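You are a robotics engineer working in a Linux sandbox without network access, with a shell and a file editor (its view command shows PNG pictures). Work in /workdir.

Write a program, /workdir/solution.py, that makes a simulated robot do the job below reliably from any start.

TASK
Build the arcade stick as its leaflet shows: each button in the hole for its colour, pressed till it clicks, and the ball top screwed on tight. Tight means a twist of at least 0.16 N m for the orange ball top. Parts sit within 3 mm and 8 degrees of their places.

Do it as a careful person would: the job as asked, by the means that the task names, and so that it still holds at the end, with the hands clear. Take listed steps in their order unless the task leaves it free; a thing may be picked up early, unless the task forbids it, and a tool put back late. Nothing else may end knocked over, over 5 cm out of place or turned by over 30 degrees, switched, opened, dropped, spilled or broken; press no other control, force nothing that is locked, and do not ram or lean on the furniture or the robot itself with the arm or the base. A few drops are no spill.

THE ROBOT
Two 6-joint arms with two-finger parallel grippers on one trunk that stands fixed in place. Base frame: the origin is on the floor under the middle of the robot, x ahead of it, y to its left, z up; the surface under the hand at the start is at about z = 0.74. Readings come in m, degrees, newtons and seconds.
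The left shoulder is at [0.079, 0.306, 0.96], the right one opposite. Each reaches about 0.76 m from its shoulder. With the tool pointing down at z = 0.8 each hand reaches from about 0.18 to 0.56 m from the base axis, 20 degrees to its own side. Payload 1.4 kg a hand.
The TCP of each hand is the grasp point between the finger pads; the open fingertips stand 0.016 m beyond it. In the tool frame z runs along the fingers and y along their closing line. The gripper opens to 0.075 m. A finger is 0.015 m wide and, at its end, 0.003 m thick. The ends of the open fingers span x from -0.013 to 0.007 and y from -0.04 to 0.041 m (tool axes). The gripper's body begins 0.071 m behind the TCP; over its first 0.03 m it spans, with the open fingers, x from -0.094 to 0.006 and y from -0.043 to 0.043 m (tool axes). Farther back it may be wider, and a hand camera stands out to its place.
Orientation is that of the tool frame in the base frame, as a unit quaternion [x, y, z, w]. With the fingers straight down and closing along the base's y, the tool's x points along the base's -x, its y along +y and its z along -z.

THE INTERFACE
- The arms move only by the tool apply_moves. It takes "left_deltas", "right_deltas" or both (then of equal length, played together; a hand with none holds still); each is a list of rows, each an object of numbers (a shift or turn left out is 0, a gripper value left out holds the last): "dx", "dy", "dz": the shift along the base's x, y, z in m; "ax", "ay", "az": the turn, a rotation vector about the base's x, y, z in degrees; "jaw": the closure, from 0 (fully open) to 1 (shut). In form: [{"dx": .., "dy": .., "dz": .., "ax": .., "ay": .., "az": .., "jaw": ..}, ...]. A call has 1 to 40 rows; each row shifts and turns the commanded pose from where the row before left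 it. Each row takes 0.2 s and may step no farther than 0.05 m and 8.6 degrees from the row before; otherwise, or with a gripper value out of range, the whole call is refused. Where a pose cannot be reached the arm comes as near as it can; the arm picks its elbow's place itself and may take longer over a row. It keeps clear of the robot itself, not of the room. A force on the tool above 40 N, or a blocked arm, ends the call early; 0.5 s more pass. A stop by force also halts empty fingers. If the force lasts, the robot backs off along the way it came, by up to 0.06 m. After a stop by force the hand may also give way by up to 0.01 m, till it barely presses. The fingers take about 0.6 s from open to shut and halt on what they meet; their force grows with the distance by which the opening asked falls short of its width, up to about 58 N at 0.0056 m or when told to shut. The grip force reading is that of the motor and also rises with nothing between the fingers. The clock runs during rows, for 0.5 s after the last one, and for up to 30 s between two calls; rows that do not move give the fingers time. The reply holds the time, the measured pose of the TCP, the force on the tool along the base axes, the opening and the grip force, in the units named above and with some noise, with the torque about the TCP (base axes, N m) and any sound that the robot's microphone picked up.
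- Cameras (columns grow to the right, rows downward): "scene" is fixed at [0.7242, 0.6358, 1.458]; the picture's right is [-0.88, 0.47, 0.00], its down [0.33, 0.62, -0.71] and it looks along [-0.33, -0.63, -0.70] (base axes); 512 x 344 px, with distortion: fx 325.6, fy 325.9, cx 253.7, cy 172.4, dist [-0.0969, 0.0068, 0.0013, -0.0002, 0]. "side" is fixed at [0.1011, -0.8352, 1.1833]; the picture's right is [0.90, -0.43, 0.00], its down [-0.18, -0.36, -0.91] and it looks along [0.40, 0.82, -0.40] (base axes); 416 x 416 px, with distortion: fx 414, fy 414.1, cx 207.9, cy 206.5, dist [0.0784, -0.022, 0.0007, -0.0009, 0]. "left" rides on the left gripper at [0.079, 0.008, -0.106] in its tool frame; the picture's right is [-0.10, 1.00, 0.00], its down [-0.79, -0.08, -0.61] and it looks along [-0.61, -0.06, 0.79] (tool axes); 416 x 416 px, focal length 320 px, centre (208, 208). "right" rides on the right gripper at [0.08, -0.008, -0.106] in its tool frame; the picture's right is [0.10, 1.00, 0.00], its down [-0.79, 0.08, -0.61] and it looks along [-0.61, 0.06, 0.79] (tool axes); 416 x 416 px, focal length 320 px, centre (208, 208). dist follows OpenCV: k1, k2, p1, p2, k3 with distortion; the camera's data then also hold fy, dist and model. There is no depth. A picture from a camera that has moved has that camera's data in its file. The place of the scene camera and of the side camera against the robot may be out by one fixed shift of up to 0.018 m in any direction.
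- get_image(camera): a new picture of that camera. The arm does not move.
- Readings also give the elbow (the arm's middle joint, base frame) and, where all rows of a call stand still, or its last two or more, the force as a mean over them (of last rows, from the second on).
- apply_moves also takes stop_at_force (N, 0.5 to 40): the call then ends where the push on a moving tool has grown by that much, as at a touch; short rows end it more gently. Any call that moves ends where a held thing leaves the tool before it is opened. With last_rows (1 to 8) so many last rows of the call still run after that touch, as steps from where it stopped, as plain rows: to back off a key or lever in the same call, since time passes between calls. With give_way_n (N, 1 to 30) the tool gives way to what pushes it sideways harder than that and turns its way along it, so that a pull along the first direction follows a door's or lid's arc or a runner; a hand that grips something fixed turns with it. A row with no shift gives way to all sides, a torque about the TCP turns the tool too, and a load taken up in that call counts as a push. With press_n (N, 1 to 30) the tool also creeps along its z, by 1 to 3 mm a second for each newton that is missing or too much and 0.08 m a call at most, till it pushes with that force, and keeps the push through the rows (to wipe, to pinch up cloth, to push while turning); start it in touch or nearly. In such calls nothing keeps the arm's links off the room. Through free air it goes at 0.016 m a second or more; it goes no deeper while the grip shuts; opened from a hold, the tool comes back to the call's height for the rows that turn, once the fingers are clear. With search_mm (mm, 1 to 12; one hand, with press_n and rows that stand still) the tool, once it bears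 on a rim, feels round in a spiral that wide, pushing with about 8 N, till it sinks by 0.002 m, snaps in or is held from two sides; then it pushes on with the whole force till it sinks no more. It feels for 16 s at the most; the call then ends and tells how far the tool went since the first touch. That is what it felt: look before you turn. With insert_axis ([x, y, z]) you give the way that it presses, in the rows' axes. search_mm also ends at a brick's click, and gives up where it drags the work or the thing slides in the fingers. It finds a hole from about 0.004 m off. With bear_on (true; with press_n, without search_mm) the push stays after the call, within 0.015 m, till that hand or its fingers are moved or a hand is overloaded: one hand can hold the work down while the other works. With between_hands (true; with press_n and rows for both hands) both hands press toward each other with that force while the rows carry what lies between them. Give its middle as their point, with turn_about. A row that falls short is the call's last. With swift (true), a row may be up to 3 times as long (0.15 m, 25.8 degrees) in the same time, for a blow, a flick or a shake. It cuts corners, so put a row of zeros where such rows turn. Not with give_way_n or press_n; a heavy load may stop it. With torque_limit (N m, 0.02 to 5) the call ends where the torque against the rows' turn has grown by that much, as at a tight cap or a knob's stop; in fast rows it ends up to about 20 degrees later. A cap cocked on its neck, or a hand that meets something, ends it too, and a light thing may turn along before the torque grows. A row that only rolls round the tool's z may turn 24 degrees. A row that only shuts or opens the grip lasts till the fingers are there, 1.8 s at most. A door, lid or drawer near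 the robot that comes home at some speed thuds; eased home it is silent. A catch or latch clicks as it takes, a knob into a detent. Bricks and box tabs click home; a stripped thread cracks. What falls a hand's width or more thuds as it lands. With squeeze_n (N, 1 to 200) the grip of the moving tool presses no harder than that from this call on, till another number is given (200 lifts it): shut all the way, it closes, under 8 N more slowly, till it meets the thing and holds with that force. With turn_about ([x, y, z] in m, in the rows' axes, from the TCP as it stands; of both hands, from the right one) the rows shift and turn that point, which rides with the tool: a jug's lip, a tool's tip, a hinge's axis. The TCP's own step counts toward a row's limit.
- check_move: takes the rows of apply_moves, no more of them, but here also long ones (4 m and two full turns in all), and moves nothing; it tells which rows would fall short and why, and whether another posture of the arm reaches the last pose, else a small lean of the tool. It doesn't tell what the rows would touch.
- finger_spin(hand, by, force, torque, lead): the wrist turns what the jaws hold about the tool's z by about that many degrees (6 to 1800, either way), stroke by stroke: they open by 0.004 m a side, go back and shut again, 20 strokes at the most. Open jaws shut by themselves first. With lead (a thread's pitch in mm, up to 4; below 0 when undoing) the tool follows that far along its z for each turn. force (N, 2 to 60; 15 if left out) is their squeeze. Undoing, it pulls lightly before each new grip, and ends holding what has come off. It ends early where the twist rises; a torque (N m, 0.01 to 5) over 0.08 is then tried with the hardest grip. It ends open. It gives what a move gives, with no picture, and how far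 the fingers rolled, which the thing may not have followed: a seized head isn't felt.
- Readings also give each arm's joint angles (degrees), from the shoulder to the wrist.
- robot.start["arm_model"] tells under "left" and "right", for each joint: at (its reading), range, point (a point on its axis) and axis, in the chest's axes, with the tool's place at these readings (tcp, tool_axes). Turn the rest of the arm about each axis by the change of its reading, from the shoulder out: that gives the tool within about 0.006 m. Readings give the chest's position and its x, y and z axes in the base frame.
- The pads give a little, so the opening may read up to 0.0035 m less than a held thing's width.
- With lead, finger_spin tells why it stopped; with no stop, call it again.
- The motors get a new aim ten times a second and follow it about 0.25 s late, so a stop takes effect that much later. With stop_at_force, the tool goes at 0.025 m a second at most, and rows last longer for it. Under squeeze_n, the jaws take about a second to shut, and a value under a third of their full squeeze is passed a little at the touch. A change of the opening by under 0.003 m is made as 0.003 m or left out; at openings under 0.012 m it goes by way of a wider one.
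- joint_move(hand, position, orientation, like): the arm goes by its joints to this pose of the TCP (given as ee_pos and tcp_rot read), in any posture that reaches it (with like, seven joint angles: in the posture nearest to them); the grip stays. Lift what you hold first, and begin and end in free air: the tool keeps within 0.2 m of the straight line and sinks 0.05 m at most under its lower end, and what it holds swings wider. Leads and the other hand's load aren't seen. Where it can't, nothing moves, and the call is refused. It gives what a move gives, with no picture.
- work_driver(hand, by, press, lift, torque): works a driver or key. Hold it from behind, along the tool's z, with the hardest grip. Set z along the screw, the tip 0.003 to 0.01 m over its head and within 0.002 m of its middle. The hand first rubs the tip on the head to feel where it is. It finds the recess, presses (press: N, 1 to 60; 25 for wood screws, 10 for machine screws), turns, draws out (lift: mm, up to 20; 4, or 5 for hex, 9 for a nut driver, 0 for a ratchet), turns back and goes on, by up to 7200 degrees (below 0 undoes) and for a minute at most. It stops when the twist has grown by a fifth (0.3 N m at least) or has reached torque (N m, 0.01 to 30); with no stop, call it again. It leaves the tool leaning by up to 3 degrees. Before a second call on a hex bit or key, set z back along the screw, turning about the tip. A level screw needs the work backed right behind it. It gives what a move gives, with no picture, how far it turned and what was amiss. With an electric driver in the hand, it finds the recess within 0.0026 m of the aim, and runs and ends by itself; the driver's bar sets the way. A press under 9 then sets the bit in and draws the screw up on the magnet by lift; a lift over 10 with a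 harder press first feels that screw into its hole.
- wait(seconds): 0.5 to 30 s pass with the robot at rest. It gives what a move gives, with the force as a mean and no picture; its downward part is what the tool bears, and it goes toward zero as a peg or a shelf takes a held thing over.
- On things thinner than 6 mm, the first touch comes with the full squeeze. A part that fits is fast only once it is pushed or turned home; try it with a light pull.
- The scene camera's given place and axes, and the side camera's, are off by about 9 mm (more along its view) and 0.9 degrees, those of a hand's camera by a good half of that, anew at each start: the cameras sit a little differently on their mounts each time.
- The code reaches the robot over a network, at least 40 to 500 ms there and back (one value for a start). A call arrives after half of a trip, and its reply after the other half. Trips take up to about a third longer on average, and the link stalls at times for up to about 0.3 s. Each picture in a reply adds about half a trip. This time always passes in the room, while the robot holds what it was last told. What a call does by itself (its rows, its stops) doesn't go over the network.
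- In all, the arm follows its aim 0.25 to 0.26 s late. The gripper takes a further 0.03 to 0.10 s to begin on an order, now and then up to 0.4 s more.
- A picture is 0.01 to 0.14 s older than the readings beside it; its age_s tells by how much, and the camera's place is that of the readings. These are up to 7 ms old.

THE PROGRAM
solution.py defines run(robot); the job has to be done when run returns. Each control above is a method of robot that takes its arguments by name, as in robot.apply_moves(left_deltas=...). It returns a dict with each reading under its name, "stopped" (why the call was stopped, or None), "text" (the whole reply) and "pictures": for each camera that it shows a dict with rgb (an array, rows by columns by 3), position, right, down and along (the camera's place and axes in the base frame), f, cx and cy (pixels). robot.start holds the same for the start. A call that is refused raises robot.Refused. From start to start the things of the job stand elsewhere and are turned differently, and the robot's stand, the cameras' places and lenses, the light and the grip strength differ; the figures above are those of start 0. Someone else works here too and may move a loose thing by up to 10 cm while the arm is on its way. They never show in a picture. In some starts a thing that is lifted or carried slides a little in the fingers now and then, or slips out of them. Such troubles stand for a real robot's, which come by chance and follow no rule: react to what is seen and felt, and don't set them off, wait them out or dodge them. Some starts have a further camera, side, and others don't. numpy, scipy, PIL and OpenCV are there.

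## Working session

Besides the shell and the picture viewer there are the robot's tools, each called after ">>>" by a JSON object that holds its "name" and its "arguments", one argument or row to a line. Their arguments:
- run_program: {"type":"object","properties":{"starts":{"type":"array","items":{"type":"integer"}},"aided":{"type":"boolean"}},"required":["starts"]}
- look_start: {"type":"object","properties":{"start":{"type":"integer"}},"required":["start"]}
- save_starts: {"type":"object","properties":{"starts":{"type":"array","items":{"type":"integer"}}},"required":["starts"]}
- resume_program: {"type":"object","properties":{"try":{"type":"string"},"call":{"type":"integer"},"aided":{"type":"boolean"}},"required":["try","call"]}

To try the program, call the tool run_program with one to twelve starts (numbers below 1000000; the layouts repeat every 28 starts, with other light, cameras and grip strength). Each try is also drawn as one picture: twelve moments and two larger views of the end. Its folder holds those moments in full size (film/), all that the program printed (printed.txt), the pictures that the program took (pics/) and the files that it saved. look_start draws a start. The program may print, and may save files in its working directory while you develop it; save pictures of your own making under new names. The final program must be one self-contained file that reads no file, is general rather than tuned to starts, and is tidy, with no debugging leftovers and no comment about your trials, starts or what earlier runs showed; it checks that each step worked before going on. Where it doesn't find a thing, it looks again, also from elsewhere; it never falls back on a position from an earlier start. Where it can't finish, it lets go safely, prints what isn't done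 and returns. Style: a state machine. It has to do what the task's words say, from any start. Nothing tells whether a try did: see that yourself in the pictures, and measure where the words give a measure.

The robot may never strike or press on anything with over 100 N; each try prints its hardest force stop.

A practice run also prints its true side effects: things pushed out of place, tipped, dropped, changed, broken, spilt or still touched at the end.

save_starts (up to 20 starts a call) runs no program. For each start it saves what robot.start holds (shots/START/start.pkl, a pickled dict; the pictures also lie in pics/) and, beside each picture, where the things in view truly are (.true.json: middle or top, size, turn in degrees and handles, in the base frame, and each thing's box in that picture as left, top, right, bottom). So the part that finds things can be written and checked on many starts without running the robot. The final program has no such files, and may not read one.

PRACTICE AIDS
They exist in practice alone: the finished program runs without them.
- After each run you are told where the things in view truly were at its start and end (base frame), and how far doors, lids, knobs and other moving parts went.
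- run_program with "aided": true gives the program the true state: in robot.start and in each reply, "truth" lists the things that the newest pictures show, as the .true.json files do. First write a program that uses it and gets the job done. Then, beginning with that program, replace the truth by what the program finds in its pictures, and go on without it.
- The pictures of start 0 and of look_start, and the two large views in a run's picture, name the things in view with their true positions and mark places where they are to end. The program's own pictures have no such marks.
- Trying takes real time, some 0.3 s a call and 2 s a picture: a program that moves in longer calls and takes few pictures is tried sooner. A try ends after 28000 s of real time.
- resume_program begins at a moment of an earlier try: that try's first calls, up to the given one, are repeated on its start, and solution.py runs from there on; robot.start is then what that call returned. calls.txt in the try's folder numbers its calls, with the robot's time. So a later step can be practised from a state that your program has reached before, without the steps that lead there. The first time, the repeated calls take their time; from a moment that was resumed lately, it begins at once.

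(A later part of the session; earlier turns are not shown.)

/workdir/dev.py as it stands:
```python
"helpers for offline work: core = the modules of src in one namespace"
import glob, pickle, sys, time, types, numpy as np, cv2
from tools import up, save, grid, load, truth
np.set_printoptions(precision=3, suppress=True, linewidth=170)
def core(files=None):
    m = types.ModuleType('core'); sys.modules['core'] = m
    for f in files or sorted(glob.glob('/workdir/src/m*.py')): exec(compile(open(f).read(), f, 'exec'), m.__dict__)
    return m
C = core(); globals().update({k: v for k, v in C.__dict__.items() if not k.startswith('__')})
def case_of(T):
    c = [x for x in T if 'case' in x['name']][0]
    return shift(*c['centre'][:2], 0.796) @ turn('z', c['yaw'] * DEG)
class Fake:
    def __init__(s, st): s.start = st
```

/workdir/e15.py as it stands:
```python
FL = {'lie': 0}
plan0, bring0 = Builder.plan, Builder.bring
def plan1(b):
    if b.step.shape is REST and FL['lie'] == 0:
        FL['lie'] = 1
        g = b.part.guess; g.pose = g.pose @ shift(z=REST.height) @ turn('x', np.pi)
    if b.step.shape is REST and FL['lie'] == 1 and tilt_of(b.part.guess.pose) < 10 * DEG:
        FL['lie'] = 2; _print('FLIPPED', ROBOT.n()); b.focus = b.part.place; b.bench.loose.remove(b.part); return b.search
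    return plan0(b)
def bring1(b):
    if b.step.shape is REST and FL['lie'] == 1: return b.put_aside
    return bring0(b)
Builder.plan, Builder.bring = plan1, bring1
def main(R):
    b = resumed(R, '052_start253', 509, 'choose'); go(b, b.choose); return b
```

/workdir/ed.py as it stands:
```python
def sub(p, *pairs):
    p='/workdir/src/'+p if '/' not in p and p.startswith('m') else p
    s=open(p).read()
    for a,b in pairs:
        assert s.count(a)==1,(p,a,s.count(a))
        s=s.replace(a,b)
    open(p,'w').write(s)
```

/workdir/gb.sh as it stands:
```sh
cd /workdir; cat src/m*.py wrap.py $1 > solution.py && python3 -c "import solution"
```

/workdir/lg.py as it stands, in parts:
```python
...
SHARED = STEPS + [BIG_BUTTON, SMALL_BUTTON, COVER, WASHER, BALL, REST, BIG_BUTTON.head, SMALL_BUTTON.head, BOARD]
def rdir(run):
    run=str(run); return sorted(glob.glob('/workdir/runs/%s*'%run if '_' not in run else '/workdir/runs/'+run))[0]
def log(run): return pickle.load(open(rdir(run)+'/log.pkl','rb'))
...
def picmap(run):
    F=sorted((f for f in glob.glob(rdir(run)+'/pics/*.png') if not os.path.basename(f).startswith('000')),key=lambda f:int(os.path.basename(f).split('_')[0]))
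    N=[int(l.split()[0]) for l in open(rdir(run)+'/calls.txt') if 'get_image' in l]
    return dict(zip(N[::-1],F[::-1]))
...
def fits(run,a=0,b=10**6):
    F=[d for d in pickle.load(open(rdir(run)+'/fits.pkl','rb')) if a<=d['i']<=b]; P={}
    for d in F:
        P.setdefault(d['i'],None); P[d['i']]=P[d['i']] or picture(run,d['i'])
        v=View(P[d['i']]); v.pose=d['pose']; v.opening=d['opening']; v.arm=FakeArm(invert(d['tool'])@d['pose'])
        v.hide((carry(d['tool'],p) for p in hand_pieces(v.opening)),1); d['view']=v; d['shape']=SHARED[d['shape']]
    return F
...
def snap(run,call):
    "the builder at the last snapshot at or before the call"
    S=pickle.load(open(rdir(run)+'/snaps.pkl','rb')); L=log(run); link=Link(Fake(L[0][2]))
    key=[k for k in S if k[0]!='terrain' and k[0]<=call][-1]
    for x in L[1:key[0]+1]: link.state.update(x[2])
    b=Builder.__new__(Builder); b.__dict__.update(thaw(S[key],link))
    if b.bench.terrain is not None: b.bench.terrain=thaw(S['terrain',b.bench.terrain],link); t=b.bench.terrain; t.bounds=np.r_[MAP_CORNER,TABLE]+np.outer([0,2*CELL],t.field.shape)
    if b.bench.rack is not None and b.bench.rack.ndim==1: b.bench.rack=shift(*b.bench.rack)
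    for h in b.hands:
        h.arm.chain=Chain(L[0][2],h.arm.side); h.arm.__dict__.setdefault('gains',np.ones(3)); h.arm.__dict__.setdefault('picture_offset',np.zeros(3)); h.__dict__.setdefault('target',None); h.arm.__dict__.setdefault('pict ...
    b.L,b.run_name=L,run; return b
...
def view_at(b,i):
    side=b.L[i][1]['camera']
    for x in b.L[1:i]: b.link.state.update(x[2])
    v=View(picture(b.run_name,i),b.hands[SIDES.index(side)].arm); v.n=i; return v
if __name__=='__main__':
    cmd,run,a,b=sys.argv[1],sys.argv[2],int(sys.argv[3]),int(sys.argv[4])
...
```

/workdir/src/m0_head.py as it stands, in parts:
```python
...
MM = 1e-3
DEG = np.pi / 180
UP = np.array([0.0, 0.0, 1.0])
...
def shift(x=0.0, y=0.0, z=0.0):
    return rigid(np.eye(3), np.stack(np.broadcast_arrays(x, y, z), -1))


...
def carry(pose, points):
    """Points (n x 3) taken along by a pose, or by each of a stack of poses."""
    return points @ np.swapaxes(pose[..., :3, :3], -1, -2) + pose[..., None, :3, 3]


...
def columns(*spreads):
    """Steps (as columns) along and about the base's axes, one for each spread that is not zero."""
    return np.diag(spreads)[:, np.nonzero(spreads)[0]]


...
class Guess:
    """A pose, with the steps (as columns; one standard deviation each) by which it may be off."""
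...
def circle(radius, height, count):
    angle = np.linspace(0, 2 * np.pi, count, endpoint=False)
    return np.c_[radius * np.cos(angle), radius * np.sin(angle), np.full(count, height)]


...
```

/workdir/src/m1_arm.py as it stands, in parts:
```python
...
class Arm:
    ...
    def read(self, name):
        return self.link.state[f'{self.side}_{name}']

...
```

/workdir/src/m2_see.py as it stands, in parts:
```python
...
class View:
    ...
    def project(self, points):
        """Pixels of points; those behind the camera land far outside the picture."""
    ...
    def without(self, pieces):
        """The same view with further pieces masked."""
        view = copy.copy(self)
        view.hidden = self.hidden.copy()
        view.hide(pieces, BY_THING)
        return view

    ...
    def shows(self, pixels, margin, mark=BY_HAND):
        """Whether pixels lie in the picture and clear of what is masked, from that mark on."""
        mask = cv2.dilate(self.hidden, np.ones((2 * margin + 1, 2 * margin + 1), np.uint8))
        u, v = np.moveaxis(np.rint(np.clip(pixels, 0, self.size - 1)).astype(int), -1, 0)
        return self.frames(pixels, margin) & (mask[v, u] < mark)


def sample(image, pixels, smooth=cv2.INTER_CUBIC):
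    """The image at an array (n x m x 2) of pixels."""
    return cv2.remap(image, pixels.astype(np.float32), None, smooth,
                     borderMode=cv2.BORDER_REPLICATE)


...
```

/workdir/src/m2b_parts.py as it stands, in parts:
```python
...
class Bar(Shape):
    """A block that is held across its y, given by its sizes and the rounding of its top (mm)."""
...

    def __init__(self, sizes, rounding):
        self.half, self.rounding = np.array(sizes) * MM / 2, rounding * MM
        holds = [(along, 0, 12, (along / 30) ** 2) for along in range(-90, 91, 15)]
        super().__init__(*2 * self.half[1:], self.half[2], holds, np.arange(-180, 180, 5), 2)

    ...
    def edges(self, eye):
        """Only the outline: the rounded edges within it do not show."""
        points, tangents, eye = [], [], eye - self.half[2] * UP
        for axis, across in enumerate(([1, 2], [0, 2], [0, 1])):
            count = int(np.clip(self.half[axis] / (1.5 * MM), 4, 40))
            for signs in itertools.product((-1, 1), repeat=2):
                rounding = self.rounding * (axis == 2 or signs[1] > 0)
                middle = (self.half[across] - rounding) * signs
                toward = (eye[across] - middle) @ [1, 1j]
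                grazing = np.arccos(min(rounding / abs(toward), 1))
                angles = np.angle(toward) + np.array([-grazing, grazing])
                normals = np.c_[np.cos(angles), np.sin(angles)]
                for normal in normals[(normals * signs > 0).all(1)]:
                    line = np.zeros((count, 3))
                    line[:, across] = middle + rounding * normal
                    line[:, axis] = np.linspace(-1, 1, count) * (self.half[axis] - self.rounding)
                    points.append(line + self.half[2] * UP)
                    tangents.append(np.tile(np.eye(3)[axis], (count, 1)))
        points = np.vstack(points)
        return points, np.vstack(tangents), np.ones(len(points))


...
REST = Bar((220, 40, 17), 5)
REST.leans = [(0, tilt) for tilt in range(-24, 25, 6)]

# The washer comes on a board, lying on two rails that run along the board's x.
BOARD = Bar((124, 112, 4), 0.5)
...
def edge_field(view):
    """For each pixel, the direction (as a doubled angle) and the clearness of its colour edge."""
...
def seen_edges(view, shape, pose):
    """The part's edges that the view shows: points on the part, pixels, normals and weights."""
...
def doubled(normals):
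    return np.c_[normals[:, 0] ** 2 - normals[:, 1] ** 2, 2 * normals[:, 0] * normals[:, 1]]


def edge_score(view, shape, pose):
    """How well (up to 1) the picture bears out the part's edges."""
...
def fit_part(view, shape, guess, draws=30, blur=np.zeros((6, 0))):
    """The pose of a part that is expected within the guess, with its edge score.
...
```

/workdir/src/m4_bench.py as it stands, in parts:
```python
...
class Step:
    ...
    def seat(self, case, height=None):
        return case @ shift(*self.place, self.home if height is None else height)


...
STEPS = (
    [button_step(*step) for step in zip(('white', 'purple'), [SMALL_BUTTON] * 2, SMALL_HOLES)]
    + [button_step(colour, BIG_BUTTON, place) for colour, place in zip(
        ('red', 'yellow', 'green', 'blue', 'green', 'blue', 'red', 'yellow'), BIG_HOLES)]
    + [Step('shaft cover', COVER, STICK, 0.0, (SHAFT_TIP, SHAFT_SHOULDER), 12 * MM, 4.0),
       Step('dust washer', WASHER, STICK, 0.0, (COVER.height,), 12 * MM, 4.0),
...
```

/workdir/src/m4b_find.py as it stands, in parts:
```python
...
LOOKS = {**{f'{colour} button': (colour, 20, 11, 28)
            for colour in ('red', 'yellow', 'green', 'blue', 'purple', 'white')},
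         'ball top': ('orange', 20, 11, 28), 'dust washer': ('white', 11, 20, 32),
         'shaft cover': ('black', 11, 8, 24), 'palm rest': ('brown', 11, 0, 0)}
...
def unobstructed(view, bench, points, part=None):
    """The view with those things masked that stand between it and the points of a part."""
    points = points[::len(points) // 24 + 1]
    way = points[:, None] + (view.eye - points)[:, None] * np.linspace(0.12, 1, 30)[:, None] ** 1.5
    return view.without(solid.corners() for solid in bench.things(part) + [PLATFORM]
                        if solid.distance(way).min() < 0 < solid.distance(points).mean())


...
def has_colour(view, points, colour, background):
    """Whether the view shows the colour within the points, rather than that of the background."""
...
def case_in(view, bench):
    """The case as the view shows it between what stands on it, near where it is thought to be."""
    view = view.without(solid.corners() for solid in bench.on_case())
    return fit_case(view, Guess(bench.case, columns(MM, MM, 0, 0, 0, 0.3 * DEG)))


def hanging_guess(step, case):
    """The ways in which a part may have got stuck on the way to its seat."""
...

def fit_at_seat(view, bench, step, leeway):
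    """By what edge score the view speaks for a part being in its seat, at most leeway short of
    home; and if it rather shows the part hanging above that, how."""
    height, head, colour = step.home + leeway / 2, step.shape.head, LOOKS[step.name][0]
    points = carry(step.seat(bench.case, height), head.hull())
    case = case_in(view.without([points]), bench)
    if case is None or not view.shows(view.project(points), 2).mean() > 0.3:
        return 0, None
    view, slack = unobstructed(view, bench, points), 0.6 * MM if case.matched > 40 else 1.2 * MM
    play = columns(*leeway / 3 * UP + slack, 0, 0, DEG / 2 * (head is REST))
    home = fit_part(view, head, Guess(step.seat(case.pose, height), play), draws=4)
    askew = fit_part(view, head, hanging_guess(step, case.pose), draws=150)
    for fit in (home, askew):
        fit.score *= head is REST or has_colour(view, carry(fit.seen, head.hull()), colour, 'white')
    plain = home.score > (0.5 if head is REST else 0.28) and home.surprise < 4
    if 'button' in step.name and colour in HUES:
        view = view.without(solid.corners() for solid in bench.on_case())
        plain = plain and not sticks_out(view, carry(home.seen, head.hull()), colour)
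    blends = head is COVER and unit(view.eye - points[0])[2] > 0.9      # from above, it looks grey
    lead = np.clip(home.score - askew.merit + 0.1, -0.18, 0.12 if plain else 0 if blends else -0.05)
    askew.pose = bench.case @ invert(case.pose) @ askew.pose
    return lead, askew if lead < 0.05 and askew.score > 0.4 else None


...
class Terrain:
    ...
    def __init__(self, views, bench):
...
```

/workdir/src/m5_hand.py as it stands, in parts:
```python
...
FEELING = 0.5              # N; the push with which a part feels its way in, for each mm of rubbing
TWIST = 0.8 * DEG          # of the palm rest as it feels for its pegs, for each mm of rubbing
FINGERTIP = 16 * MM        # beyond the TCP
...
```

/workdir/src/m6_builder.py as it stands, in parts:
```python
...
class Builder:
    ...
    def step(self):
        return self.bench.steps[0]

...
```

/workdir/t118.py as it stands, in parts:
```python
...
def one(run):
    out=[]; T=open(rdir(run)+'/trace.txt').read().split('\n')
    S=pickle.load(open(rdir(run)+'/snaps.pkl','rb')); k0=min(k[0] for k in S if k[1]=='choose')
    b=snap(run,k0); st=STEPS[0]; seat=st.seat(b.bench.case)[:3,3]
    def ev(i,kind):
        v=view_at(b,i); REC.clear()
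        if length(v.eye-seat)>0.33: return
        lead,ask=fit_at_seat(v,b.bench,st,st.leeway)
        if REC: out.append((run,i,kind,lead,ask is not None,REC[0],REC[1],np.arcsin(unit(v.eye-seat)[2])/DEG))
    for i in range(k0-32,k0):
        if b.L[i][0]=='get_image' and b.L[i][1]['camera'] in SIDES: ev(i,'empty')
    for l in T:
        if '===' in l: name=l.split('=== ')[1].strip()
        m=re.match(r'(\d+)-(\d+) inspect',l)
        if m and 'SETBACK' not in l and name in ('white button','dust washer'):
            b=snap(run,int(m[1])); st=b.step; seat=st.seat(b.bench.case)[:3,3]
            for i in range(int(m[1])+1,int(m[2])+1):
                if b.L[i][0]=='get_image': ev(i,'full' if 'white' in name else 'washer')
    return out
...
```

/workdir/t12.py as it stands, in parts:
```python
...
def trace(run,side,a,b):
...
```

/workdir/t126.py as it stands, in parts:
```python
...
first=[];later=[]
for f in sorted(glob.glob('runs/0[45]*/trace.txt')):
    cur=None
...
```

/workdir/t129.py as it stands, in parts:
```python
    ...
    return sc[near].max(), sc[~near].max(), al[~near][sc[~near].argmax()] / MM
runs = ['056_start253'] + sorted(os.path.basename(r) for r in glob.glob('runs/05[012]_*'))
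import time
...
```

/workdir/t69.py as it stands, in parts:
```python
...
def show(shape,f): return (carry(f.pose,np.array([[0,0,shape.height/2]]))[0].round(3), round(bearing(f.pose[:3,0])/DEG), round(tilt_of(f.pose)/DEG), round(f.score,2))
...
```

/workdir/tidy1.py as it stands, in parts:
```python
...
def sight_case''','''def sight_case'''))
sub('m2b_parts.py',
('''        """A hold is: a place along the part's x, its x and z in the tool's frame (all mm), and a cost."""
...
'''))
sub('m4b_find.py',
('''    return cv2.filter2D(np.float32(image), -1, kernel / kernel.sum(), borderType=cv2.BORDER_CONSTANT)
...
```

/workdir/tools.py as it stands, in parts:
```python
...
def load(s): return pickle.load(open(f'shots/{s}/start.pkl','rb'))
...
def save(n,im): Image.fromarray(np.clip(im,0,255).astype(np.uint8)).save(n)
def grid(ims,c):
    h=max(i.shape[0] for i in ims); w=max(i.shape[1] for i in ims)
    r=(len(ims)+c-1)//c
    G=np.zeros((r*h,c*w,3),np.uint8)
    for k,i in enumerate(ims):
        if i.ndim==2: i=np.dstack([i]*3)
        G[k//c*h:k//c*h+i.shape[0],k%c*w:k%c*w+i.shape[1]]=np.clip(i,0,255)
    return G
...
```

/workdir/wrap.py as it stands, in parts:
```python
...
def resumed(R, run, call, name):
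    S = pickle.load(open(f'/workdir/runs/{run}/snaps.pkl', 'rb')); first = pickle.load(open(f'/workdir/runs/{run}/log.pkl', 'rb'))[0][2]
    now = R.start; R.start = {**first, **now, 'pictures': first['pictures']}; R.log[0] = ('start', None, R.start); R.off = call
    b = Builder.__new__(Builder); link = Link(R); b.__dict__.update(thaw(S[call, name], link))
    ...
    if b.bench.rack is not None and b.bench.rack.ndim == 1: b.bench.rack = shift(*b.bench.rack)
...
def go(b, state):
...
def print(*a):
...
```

```bash
cd /workdir && cat > t130.py <<'E'
from lg import *
import re, multiprocessing as mp
class Ends(Bar):
    keep = 35 * MM
    def hull(self):
        p = super().hull(); return p[abs(p[:, 0]) > self.half[0] - self.keep]
    def edges(self, eye):
        e = super().edges(eye); k = abs(e[0][:, 0]) > self.half[0] - self.keep
        return tuple(x[k] for x in e)
ENDS = Ends((220, 40, 17), 5)
def scores(v, b):
    st = STEPS[-1]; head = ENDS
    points = carry(st.seat(b.bench.case, 0), head.hull())
    case = case_in(v.without([points]), b.bench)
    if case is None: return 'nocase'
    vis = v.shows(v.project(points), 2).mean()
    v = unobstructed(v, b.bench, points); slack = 0.6 * MM if case.matched > 40 else 1.2 * MM
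    play = columns(*np.zeros(3) + slack, 0, 0, DEG / 2)
    out = []
    for dx in (0, 10, -10, 60, -60):
        f = fit_part(v, head, Guess(st.seat(case.pose, 0) @ shift(x=dx * MM), play), draws=4); out.append(f.score)
    full = fit_part(v, REST, Guess(st.seat(case.pose, 0), play), draws=4)
    a = fit_part(v, head, hanging_guess(st, case.pose), draws=150)
    return 'v%.1f full %.2f ends %.2f hang %.2f off %.2f' % (vis, full.score, out[0], a.merit, max(out[1:]))
def one(run):
    T = open(rdir(run) + '/trace.txt').read().split('\n'); out = []
    for l in T:
        if '===' in l: name = l.split('=== ')[1].strip()
        m = re.match(r'(\d+)-(\d+) inspect', l)
        if m and name == 'palm rest':
            b = snap(run, int(m[1]))
            for i in range(int(m[1]) + 1, int(m[2]) + 1):
                if b.L[i][0] == 'get_image': out.append('%d %s' % (i, scores(view_at(b, i), b)))
    return run + ' ' + '\n              '.join(out)
if __name__ == '__main__':
    runs = sorted(os.path.basename(r) for r in glob.glob('runs/05[012]_*'))
    print('\n'.join(mp.Pool(2).map(one, runs, 1)))
E
OMP_NUM_THREADS=1 python3 t130.py
```

```text
050_start211 508 v0.5 full 0.75 ends 0.71 hang 0.74 off 0.71
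              510 v0.4 full 0.40 ends 0.65 hang 0.74 off 0.66
              512 v0.6 full 0.72 ends 0.74 hang 0.69 off 0.68
              514 v0.5 full 0.81 ends 0.77 hang 0.78 off 0.69
050_start212 579 v0.6 full 0.73 ends 0.76 hang 0.74 off 0.73
              581 v0.5 full 0.71 ends 0.71 hang 0.73 off 0.74
              583 v0.9 full 0.66 ends 0.62 hang 0.72 off 0.36
              585 v0.9 full 0.81 ends 0.76 hang 0.75 off 0.74
050_start214 563 v0.5 full 0.58 ends 0.44 hang 0.72 off 0.55
050_start215 547 v0.8 full 0.76 ends 0.83 hang 0.82 off 0.75
050_start216 556 v0.5 full 0.71 ends 0.72 hang 0.73 off 0.76
050_start217 597 v0.5 full 0.69 ends 0.70 hang 0.77 off 0.75
              599 v0.5 full 0.46 ends 0.60 hang 0.62 off 0.47
              601 v0.2 full 0.75 ends 0.23 hang 0.44 off 0.46
              603 v0.7 full 0.56 ends 0.67 hang 0.65 off 0.47
050_start222 1072 v0.8 full 0.80 ends 0.81 hang 0.82 off 0.81
050_start226 545 v0.5 full 0.76 ends 0.73 hang 0.74 off 0.74
050_start227 574 v0.5 full 0.85 ends 0.80 hang 0.80 off 0.79
050_start228 544 v0.5 full 0.59 ends 0.61 hang 0.66 off 0.65
050_start229 531 v0.6 full 0.90 ends 0.81 hang 0.84 off 0.82
050_start233 575 v0.5 full 0.79 ends 0.78 hang 0.79 off 0.78
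051_start222 548 v0.8 full 0.89 ends 0.82 hang 0.83 off 0.80
              552 v0.6 full 0.62 ends 0.68 hang 0.68 off 0.36
              554 v0.6 full 0.76 ends 0.65 hang 0.63 off 0.46
051_start234 531 v0.5 full 0.61 ends 0.44 hang 0.76 off 0.62
              533 v0.6 full 0.72 ends 0.76 hang 0.75 off 0.69
051_start235 556 v0.5 full 0.77 ends 0.80 hang 0.80 off 0.76
051_start236 542 v0.5 full 0.83 ends 0.76 hang 0.76 off 0.81
051_start237 626 v0.5 full 0.64 ends 0.39 hang 0.68 off 0.37
051_start238 637 v0.6 full 0.69 ends 0.63 hang 0.76 off 0.69
              641 v0.4 full 0.48 ends 0.71 hang 0.70 off 0.54
              643 v0.5 full 0.82 ends 0.73 hang 0.76 off 0.64
              645 v0.5 full 0.67 ends 0.50 hang 0.51 off 0.71
051_start239 588 v0.5 full 0.67 ends 0.69 hang 0.69 off 0.74
051_start240 581 v0.6 full 0.56 ends 0.65 hang 0.62 off 0.62
051_start241 581 v0.5 full 0.84 ends 0.79 hang 0.78 off 0.70
051_start242 554 v0.5 full 0.60 ends 0.43 hang 0.71 off 0.71
051_start243 521 v0.9 full 0.75 ends 0.81 hang 0.81 off 0.68
051_start244 581 v0.5 full 0.60 ends 0.65 hang 0.65 off 0.67
052_start245 591 v0.5 full 0.82 ends 0.80 hang 0.80 off 0.80
052_start246 634 v0.7 full 0.69 ends 0.79 hang 0.78 off 0.68
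052_start247 534 v0.8 full 0.76 ends 0.76 hang 0.75 off 0.71
052_start248 594 v0.5 full 0.88 ends 0.84 hang 0.84 off 0.85
052_start249 628 v0.5 full 0.82 ends 0.78 hang 0.77 off 0.65
052_start250 590 v0.5 full 0.85 ends 0.81 hang 0.80 off 0.78
052_start251 583 v0.5 full 0.82 ends 0.83 hang 0.83 off 0.83
052_start252 559 v0.8 full 0.84 ends 0.76 hang 0.83 off 0.82
              563 v0.4 full 0.48 ends 0.68 hang 0.68 off 0.36
              565 v0.4 full 0.76 ends 0.75 hang 0.75 off 0.61
052_start253 535 v0.5 full 0.69 ends 0.72 hang 0.76 off 0.68
052_start254 536 v0.5 full 0.83 ends 0.78 hang 0.79 off 0.84
052_start255 594 v0.5 full 0.86 ends 0.81 hang 0.81 off 0.78
052_start256 549 v0.5 full 0.75 ends 0.73 hang 0.72 off 0.68
```

```bash
cd /workdir && cat > t131.py <<'E'
from lg import *
import re, multiprocessing as mp
def look(v, b):
    st = STEPS[-1]
    points = carry(st.seat(b.bench.case, 0), REST.hull())
    case = case_in(v.without([points]), b.bench)
    v = unobstructed(v, b.bench, points); slack = 0.6 * MM if case.matched > 40 else 1.2 * MM
    play = columns(*np.zeros(3) + slack, 0, 0, DEG / 2)
    f = fit_part(v, REST, Guess(st.seat(case.pose, 0), play), draws=4)
    P, px, n, w = seen_edges(v, REST, f.seen)
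    e = (sample(edge_field(v), px[None], cv2.INTER_LINEAR)[0] * doubled(n)).sum(1)
    k = abs(P[:, 0]) > 106 * MM
    im = (255 * (v.rgb / 255).clip(0, 1) ** 0.7).astype(np.uint8)
    for u, x in zip(px, e): cv2.circle(im, tuple(np.rint(u).astype(int)), 1, (0, 255, 0) if x > 0.4 else (255, 0, 255), -1)
    cv2.putText(im, '%d n%d e%.2f all %.2f' % (v.n, k.sum(), e[k].mean() if k.any() else 0, f.score), (4, 16), 0, 0.6, (255, 255, 0), 2)
    return cv2.resize(im, (330, 330), interpolation=cv2.INTER_AREA)
def one(run):
    T = open(rdir(run) + '/trace.txt').read().split('\n'); out = []
    for l in T:
        if '===' in l: name = l.split('=== ')[1].strip()
        m = re.match(r'(\d+)-(\d+) inspect', l)
        if m and name == 'palm rest':
            b = snap(run, int(m[1]))
            for i in range(int(m[1]) + 1, int(m[2]) + 1):
                if b.L[i][0] == 'get_image': out.append(look(view_at(b, i), b))
    return out
if __name__ == '__main__':
    runs = ['050_start211', '050_start214', '050_start217', '051_start237', '051_start238', '051_start242', '052_start245']
    save('v/a.png', grid(sum(mp.Pool(2).map(one, runs, 1), []), 4))
E
OMP_NUM_THREADS=1 python3 t131.py
```

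```text
(no output)
```

View /workdir/v/a.png

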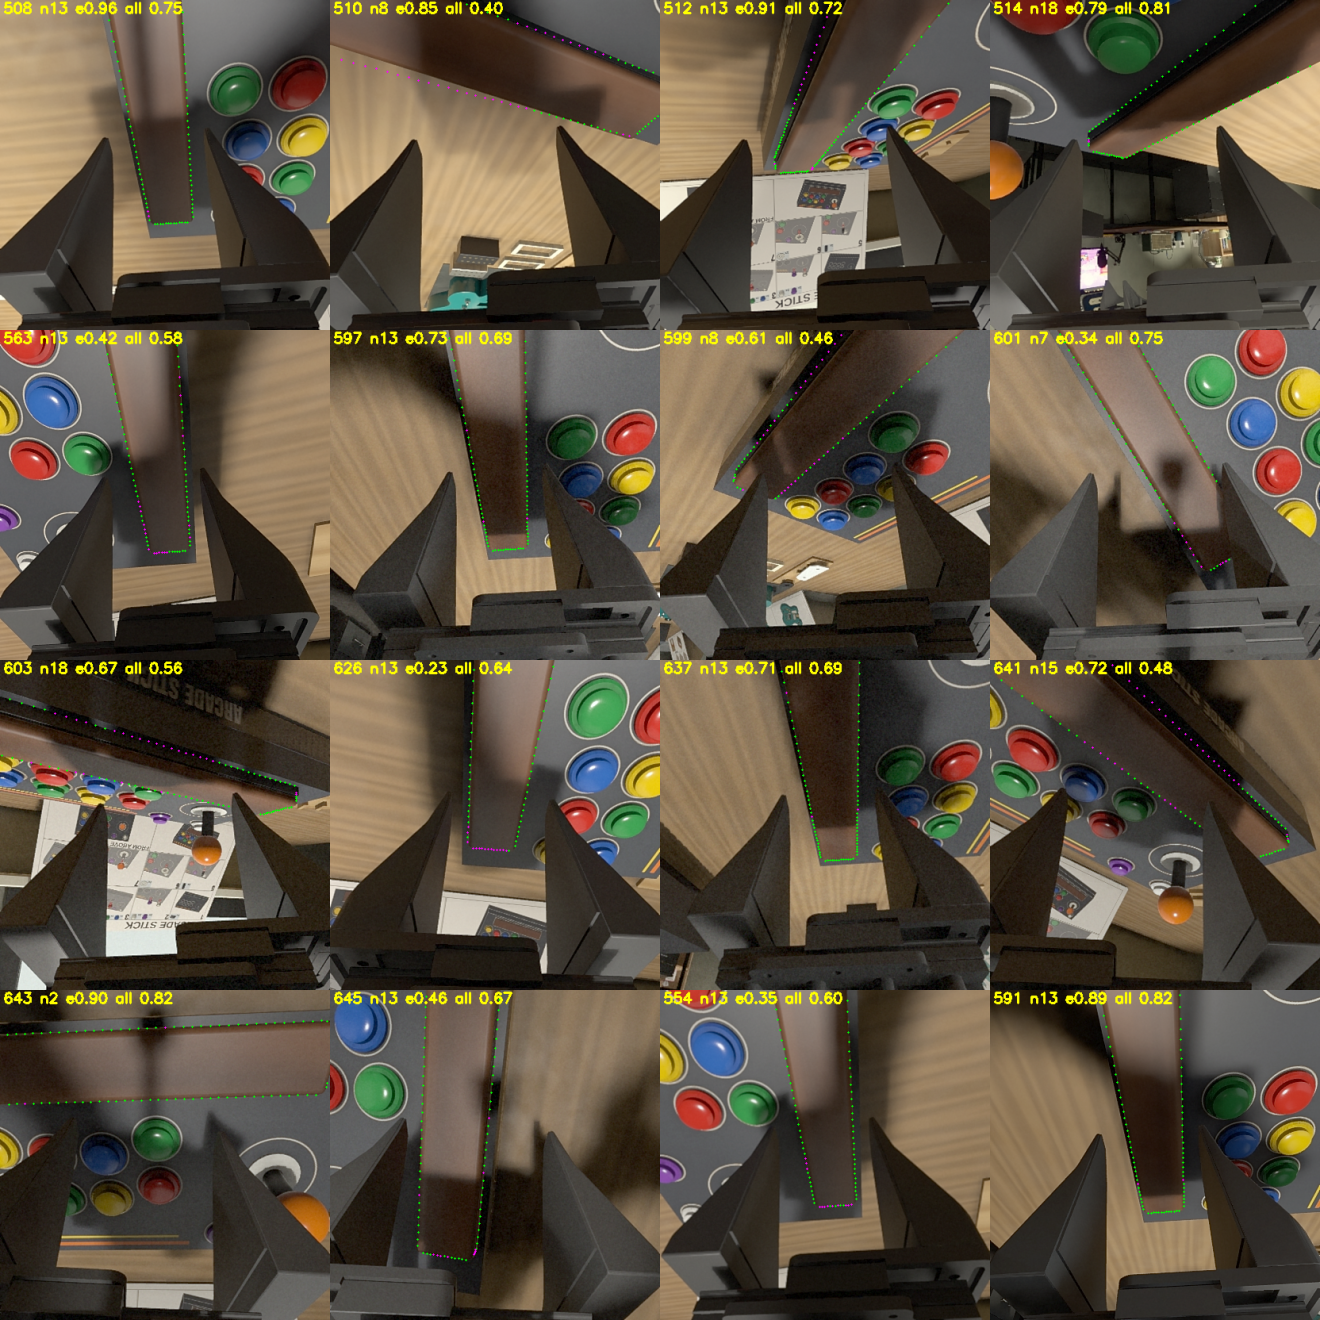

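```bash
cd /workdir && cat > t132.py <<'E'
from lg import *
import re, multiprocessing as mp
def cues(v, pose):
    P, px, n, w = seen_edges(v, REST, pose)
    e = (sample(edge_field(v), px[None], cv2.INTER_LINEAR)[0] * doubled(n)).sum(1)
    k = abs(P[:, 0]) > 106 * MM
    edge = e[k].sum() / (k.sum() + 3)
    red = np.log(cv2.GaussianBlur(v.rgb, (0, 0), 1) + 8) @ np.float32([1, -1, 0]); cs = []
    for s in (-1, 1):
        vals = []
        for x, z in ((101, 17), (124, 8)):
            pts = np.array([(s * (x + dx), y, z) for dx in (-3, 0, 3) for y in (-9, -3, 3, 9)]) * MM
            px = v.project(carry(pose, pts)); ok = v.shows(px, 1)
            vals.append(np.median(sample(red, px[None])[0][ok]) if ok.sum() > 3 else np.nan)
        cs.append(vals[0] - vals[1])
    return edge, k.sum(), np.nanmin(cs) if not np.isnan(cs).all() else np.nan
def look(v, b):
    st = STEPS[-1]
    points = carry(st.seat(b.bench.case, 0), REST.hull())
    case = case_in(v.without([points]), b.bench)
    if case is None: return None
    v = unobstructed(v, b.bench, points); slack = 0.6 * MM if case.matched > 40 else 1.2 * MM
    play = columns(*np.zeros(3) + slack, 0, 0, DEG / 2)
    f = fit_part(v, REST, Guess(st.seat(case.pose, 0), play), draws=4)
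    return [cues(v, f.seen @ shift(x=dx * MM)) for dx in (0, 20, -20, 50, -50)]
def one(run):
    T = open(rdir(run) + '/trace.txt').read().split('\n'); out = []
    for l in T:
        if '===' in l: name = l.split('=== ')[1].strip()
        m = re.match(r'(\d+)-(\d+) inspect', l)
        if m and name == 'palm rest' and 'SETB' not in l:
            b = snap(run, int(m[1]))
            for i in range(int(m[1]) + 1, int(m[2]) + 1):
                if b.L[i][0] == 'get_image': out.append((run, i, i == int(m[1]) + 1, look(view_at(b, i), b)))
    return out
if __name__ == '__main__':
    runs = sorted(os.path.basename(r) for r in glob.glob('runs/05[012]_*') + glob.glob('runs/04[68]_*') if os.path.exists(r + '/snaps.pkl'))
    R = [r for r in sum(mp.Pool(2).map(one, runs, 1), []) if r[3]]
    A = np.array([r[3] for r in R]); first = np.array([r[2] for r in R])
    for nm, k in (('first', first), ('later', ~first)):
        print(nm, k.sum())
        print(' edge home', np.percentile(A[k, 0, 0], [0, 5, 20, 50]).round(2), 'off', np.percentile(A[k, 1:, 0], [50, 90, 98, 100]).round(2), 'n', np.percentile(A[k, 0, 1], [0, 10, 50]))
        print(' red home', np.nanpercentile(A[k, 0, 2], [0, 5, 20, 50]).round(2), 'off', np.nanpercentile(A[k, 1:, 2], [50, 90, 98, 100]).round(2), 'nan', np.isnan(A[k, 0, 2]).sum())
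E
OMP_NUM_THREADS=1 python3 t132.py 2>&1 | grep -v Warn
```

```text
first 54
 edge home [0.11 0.21 0.61 0.72] off [-0.01  0.64  0.8   0.81] n [13. 13. 13.]
 red home [-0.08 -0.06  0.05  0.2 ] off [-0.    0.03  0.07  0.09] nan 0
later 20
 edge home [0.19 0.23 0.37 0.55] off [0.02 0.18 0.55 0.6 ] n [ 2.   3.8 13. ]
 red home [-0.05 -0.03 -0.01  0.28] off [-0.03  0.03  0.09  0.11] nan 9
```

```bash
cd /workdir && cat > t133.py <<'E'
from lg import *
import multiprocessing as mp
def cue(v, pose):
    P, px, n, w = seen_edges(v, REST, pose)
    if not len(P): return 0, 0
    e = (sample(edge_field(v), px[None], cv2.INTER_LINEAR)[0] * doubled(n)).sum(1)
    k = abs(P[:, 0]) > 106 * MM
    return e[k].sum() / (k.sum() + 3), k.sum()
def one(run):
    D = [d for d in pickle.load(open(rdir(run) + '/fits.pkl', 'rb')) if SHARED[d['shape']] is REST and d['state'] in ('pick', 'bring', 'study', 'inspect')]
    if not D: return []
    F = [d for d in fits(run, min(d['i'] for d in D)) if d['shape'] is REST and d['state'] in ('pick', 'bring', 'study', 'inspect')]
    best = {}
    for d in F:
        if d['i'] not in best or d['score'] > best[d['i']]['score']: best[d['i']] = d
    return [(run, d['i'], d['state'], d['score']) + cue(d['view'], d['seen']) + tuple(cue(d['view'], d['seen'] @ shift(x=x * MM))[0] for x in (-60, -35, 35, 60)) for d in best.values()]
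if __name__ == '__main__':
    runs = ['056_start253'] + sorted(os.path.basename(r) for r in glob.glob('runs/05[012]_*') + glob.glob('runs/04[68]_*') if os.path.exists(r + '/snaps.pkl'))
    R = sum(mp.Pool(2).map(one, runs, 1), [])
    for st in ('study', 'pick', 'bring', 'inspect'):
        X = [r for r in R if r[2] == st and r[3] > 0.3 and not r[0].startswith('056')]; A = np.array([r[3:] for r in X]); vis = A[:, 2] > 8
        print(st, len(X), 'visible', vis.mean().round(2), 'end', np.percentile(A[vis, 1], [0, 2, 5, 20, 50]).round(2), 'off', np.percentile(A[:, 3:], [50, 80, 90, 98]).round(2))
        print('   low:', [(r[0], r[1], round(r[4], 2)) for r in X if r[5] > 8 and r[4] < 0.2])
    print([(r[1], r[2][:2], round(r[4], 2), r[5]) for r in R if r[0].startswith('056')])
E
OMP_NUM_THREADS=1 python3 t133.py 2>&1 | grep -v Warn
```

```text
study 124 visible 0.98 end [0.43 0.47 0.5  0.63 0.75] off [-0.02  0.07  0.18  0.36]
   low: []
pick 247 visible 0.92 end [-0.04  0.1   0.33  0.68  0.78] off [0.01 0.18 0.26 0.57]
   low: [('048_start190', 594, np.float64(0.02)), ('048_start190', 596, np.float64(-0.01)), ('048_start192', 558, np.float64(0.17)), ('048_start193', 582, np.float64(-0.04)), ('048_start209', 667, np.float64(-0.01)), ('052_start256', 536, np.float64(0.01))]
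bring 59 visible 0.81 end [0.32 0.35 0.38 0.6  0.78] off [0.   0.07 0.18 0.73]
   low: []
inspect 82 visible 0.91 end [0.13 0.22 0.33 0.61 0.72] off [-0.01  0.09  0.22  0.65]
   low: [('051_start237', 626, np.float64(0.13))]
[(516, 'st', np.float64(0.81), np.int64(21)), (514, 'st', np.float64(0.72), np.int64(18)), (518, 'pi', np.float64(0.75), np.int64(13)), (520, 'pi', np.float64(0.7), np.int64(13)), (522, 'pi', np.float64(0.18), np.int64(13)), (524, 'pi', np.float64(0.18), np.int64(13)), (526, 'pi', np.float64(0.11), np.int64(13)), (528, 'pi', np.float64(0.14), np.int64(13)), (550, 'pi', np.float64(0.24), np.int64(4)), (552, 'pi', np.float64(0.0), np.int64(0)), (554, 'pi', np.float64(0.15), np.int64(13)), (579, 'st', np.float64(0.76), np.int64(36)), (577, 'st', np.float64(0.44), np.int64(13)), (582, 'pi', np.float64(0.0), np.int64(0)), (584, 'pi', np.float64(0.0), np.int64(0)), (586, 'pi', np.float64(0.0), np.int64(0)), (609, 'st', np.float64(0.77), np.int64(36)), (607, 'st', np.float64(0.78), np.int64(13)), (611, 'pi', np.float64(0.74), np.int64(13)), (613, 'pi', np.float64(0.62), np.int64(13)), (615, 'pi', np.float64(0.78), np.int64(13)), (635, 'pi', np.float64(0.67), np.int64(18)), (637, 'pi', np.float64(0.51), np.int64(18)), (639, 'pi', np.float64(0.5), np.int64(34)), (646, 'br', np.float64(0.09), np.int64(19)), (653, 'in', np.float64(-0.04), np.int64(13))]
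```

```bash
cd /workdir && cat > p1.py <<'E'
from ed import sub
sub('m2b_parts.py',
("""    def __init__(self, sizes, rounding):
        self.half, self.rounding = np.array(sizes) * MM / 2, rounding * MM
""", """    def __init__(self, sizes, rounding, axes=(0, 1, 2)):
        self.half, self.rounding, self.axes = np.array(sizes) * MM / 2, rounding * MM, axes
"""),
('''        """Only the outline: the rounded edges within it do not show."""
        points, tangents, eye = [], [], eye - self.half[2] * UP
        for axis, across in enumerate(([1, 2], [0, 2], [0, 1])):
            count = int(np.clip(self.half[axis] / (1.5 * MM), 4, 40))
''', '''        """Only the outline, along the given axes: the rounded edges within it do not show."""
        points, tangents, eye = [], [], eye - self.half[2] * UP
        for axis in self.axes:
            across = np.delete(np.arange(3), axis)
            count = int(np.clip(self.half[axis] / (1.5 * MM), 4, 40))
'''),
("""REST.leans = [(0, tilt) for tilt in range(-24, 25, 6)]
""", """REST.leans = [(0, tilt) for tilt in range(-24, 25, 6)]
REST_ENDS = Bar(2 * REST.half / MM, REST.rounding / MM, axes=(1, 2))
"""))
sub('m4b_find.py',
('''def fit_at_seat(view, bench, step, leeway):
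''', '''def bears_out(view, step, pose):
    """Whether the view shows a part's colour at a pose on the case. Of the palm rest it has to
    show an end, since its long edges also fit where it has slid along them."""
    if step.shape is REST:
        return edge_score(view, REST_ENDS, pose) > 0.1
    return has_colour(view, carry(pose, step.shape.head.hull()), LOOKS[step.name][0], 'white')


def fit_at_seat(view, bench, step, leeway):
'''),
("""        fit.score *= head is REST or has_colour(view, carry(fit.seen, head.hull()), colour, 'white')
""", """        fit.score *= bears_out(view, step, fit.seen)
"""))
E
python3 p1.py && python3 lint.py; sh gb.sh e15.py; cat > t134.py <<'E'
from lg import *
# is there always an end edge in the model?
rng = np.random.default_rng(0); bad = 0
for eye in rng.normal(size=(3000, 3)) * [0.15, 0.15, 0.15] + [0, 0, 0.1]:
    try: REST_ENDS.edges(eye)
    except ValueError: bad += 1; print(eye)
print(bad)
E
python3 t134.py | tail -3
```

```text
unused globals {'button_step', 'run', '_'}
unused attrs set()
unused methods set()
long [] trailing [] lines 2814 blank3 0
[-0.005 -0.005  0.002]
[ 0.043 -0.007  0.002]
2
```

>>> {"name": "resume_program", "arguments": {
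  "try": "052_start253",
  "call": 509,
  "aided": true
}}

```text
start 253: the program ran to its end; ended at 1806 s after 154 calls; force stops 0; side effects: none; picture: runs/057_start253/film.png
truly, at the start (base frame, m): grey arcade stick case middle [0.45, -0.03, 0.789], turned -4.0 degrees; black shaft cover middle [0.453, 0.129, 0.755], turned -38.0 degrees; white dust washer middle [0.639, 0.304, 0.755], turned -85.0 degrees; wooden palm rest middle [0.576, 0.457, 0.748], turned -25.0 degrees; red arcade button middle [0.743, -0.131, 0.756], turned 16.0 degrees; yellow arcade button middle [0.292, 0.315, 0.756], turned -137.0 degrees; green arcade button middle [0.699, -0.284, 0.756], turned 48.0 degrees; blue arcade button middle [0.632, -0.176, 0.756], turned -20.0 degrees; green arcade button middle [0.487, 0.254, 0.756], turned -144.0 degrees; blue arcade button middle [0.214, -0.074, 0.756], turned 49.0 degrees; red arcade button middle [0.438, -0.211, 0.756], turned 159.0 degrees; yellow arcade button middle [0.314, 0.138, 0.756], turned -124.0 degrees; small white arcade button middle [0.546, -0.236, 0.756], turned 80.0 degrees; small purple arcade button middle [0.383, 0.118, 0.756], turned 53.0 degrees; orange ball top middle [0.531, 0.155, 0.756], turned -87.0 degrees; black pickup middle [0.48, -0.44, 0.757], turned -90.0 degrees
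truly, at the end (base frame, m): grey arcade stick case middle [0.45, -0.03, 0.789], turned -4.0 degrees; black shaft cover middle [0.355, -0.009, 0.811], turned -64.0 degrees; white dust washer middle [0.356, -0.009, 0.797], turned -138.0 degrees; wooden palm rest middle [0.445, -0.104, 0.804], turned -4.0 degrees; red arcade button middle [0.526, -0.043, 0.791], turned 36.0 degrees; yellow arcade button middle [0.566, -0.054, 0.791], turned -117.0 degrees; green arcade button middle [0.443, -0.05, 0.791], turned 80.0 degrees; blue arcade button middle [0.569, -0.012, 0.791], turned -18.0 degrees; green arcade button middle [0.529, -0.001, 0.791], turned -171.0 degrees; blue arcade button middle [0.485, -0.04, 0.791], turned -168.0 degrees; red arcade button middle [0.446, -0.008, 0.791], turned -100.0 degrees; yellow arcade button middle [0.488, 0.002, 0.791], turned -128.0 degrees; small white arcade button middle [0.33, 0.055, 0.791], turned 52.0 degrees; small purple arcade button middle [0.395, 0.051, 0.791], turned -31.0 degrees; orange ball top middle [0.356, -0.009, 0.845], turned -117.0 degrees; silver pickup middle [0.48, -0.515, 0.757], turned -90.0 degrees
Setback: the left arm finds no free way.
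FLIPPED 562
Setback: the left arm stopped in row 5 (left hand): the held thing left the tool; the commanded pose is now the measured one.
Setback: the left arm finds no free way.
The arcade stick is built.
calls 661 clock 1806 real 254 MB [156] setbacks {13: 3} off: []; worst of the rest 1.5 []
```

```bash
cd /workdir && sed -n 90,130p wrap.py; cat > e16.py <<'E'
def main(R):
    b = resumed(R, '056_start253', 642, 'bring'); go(b, b.bring); return b
E
sh gb.sh e16.py
```

```text
        b = main(R)
    finally:
        R.dump(); pickle.dump(FITS, open('fits.pkl', 'wb')); pickle.dump(SNAPS, open('snaps.pkl', 'wb')); open('trace.txt', 'w').write('\n'.join(TRACE) + '\n')
def resumed(R, run, call, name):
    S = pickle.load(open(f'/workdir/runs/{run}/snaps.pkl', 'rb')); first = pickle.load(open(f'/workdir/runs/{run}/log.pkl', 'rb'))[0][2]
    now = R.start; R.start = {**first, **now, 'pictures': first['pictures']}; R.log[0] = ('start', None, R.start); R.off = call
    b = Builder.__new__(Builder); link = Link(R); b.__dict__.update(thaw(S[call, name], link))
    if b.bench.terrain is not None: b.bench.terrain = thaw(S['terrain', b.bench.terrain], link); del b.bench.terrain.key; t = b.bench.terrain; t.bounds = np.r_[MAP_CORNER, TABLE] + np.outer([0, 2 * CELL], t.field.shape)
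    if b.bench.rack is not None and b.bench.rack.ndim == 1: b.bench.rack = shift(*b.bench.rack)
    for h in b.hands: h.__dict__.setdefault('target', None); h.arm.__dict__.setdefault('gains', np.ones(3))
    return b
def go(b, state):
    first = b.look_around
    def once(): del b.look_around; return state
    b.look_around = once; b.run()
_print = print
def print(*a):
    if not str(a[0]).startswith('Fitted'): _print(*a)
```

>>> {"name": "resume_program", "arguments": {
  "try": "056_start253",
  "call": 642,
  "aided": true
}}

```text
start 253: the program ran to its end; ended at 2055 s after 152 calls; force stops 0; side effects: none; picture: runs/058_start253/film.png
truly, at the start (base frame, m): grey arcade stick case middle [0.45, -0.03, 0.789], turned -4.0 degrees; black shaft cover middle [0.453, 0.129, 0.755], turned -38.0 degrees; white dust washer middle [0.639, 0.304, 0.755], turned -85.0 degrees; wooden palm rest middle [0.576, 0.457, 0.748], turned -25.0 degrees; red arcade button middle [0.743, -0.131, 0.756], turned 16.0 degrees; yellow arcade button middle [0.292, 0.315, 0.756], turned -137.0 degrees; green arcade button middle [0.699, -0.284, 0.756], turned 48.0 degrees; blue arcade button middle [0.632, -0.176, 0.756], turned -20.0 degrees; green arcade button middle [0.487, 0.254, 0.756], turned -144.0 degrees; blue arcade button middle [0.214, -0.074, 0.756], turned 49.0 degrees; red arcade button middle [0.438, -0.211, 0.756], turned 159.0 degrees; yellow arcade button middle [0.314, 0.138, 0.756], turned -124.0 degrees; small white arcade button middle [0.546, -0.236, 0.756], turned 80.0 degrees; small purple arcade button middle [0.383, 0.118, 0.756], turned 53.0 degrees; orange ball top middle [0.531, 0.155, 0.756], turned -87.0 degrees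; black pickup middle [0.48, -0.44, 0.757], turned -90.0 degrees
truly, at the end (base frame, m): grey arcade stick case middle [0.45, -0.03, 0.789], turned -4.0 degrees; black shaft cover middle [0.355, -0.009, 0.811], turned -64.0 degrees; white dust washer middle [0.356, -0.009, 0.797], turned -138.0 degrees; wooden palm rest middle [0.445, -0.104, 0.804], turned -4.0 degrees; red arcade button middle [0.526, -0.043, 0.791], turned 36.0 degrees; yellow arcade button middle [0.566, -0.054, 0.791], turned -117.0 degrees; green arcade button middle [0.443, -0.05, 0.791], turned 80.0 degrees; blue arcade button middle [0.569, -0.012, 0.791], turned -18.0 degrees; green arcade button middle [0.529, -0.001, 0.791], turned -171.0 degrees; blue arcade button middle [0.485, -0.04, 0.791], turned -168.0 degrees; red arcade button middle [0.446, -0.008, 0.791], turned -100.0 degrees; yellow arcade button middle [0.488, 0.002, 0.791], turned -128.0 degrees; small white arcade button middle [0.33, 0.055, 0.791], turned 52.0 degrees; small purple arcade button middle [0.395, 0.051, 0.791], turned -31.0 degrees; orange ball top middle [0.356, -0.009, 0.845], turned -117.0 degrees; silver pickup middle [0.48, -0.515, 0.757], turned -90.0 degrees
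Setback: the palm rest has slipped out.
Setback: the palm rest is not where it was seen.
The arcade stick is built.
calls 792 clock 2054 real 117 MB [184] setbacks {13: 5} off: []; worst of the rest 1.5 []
```

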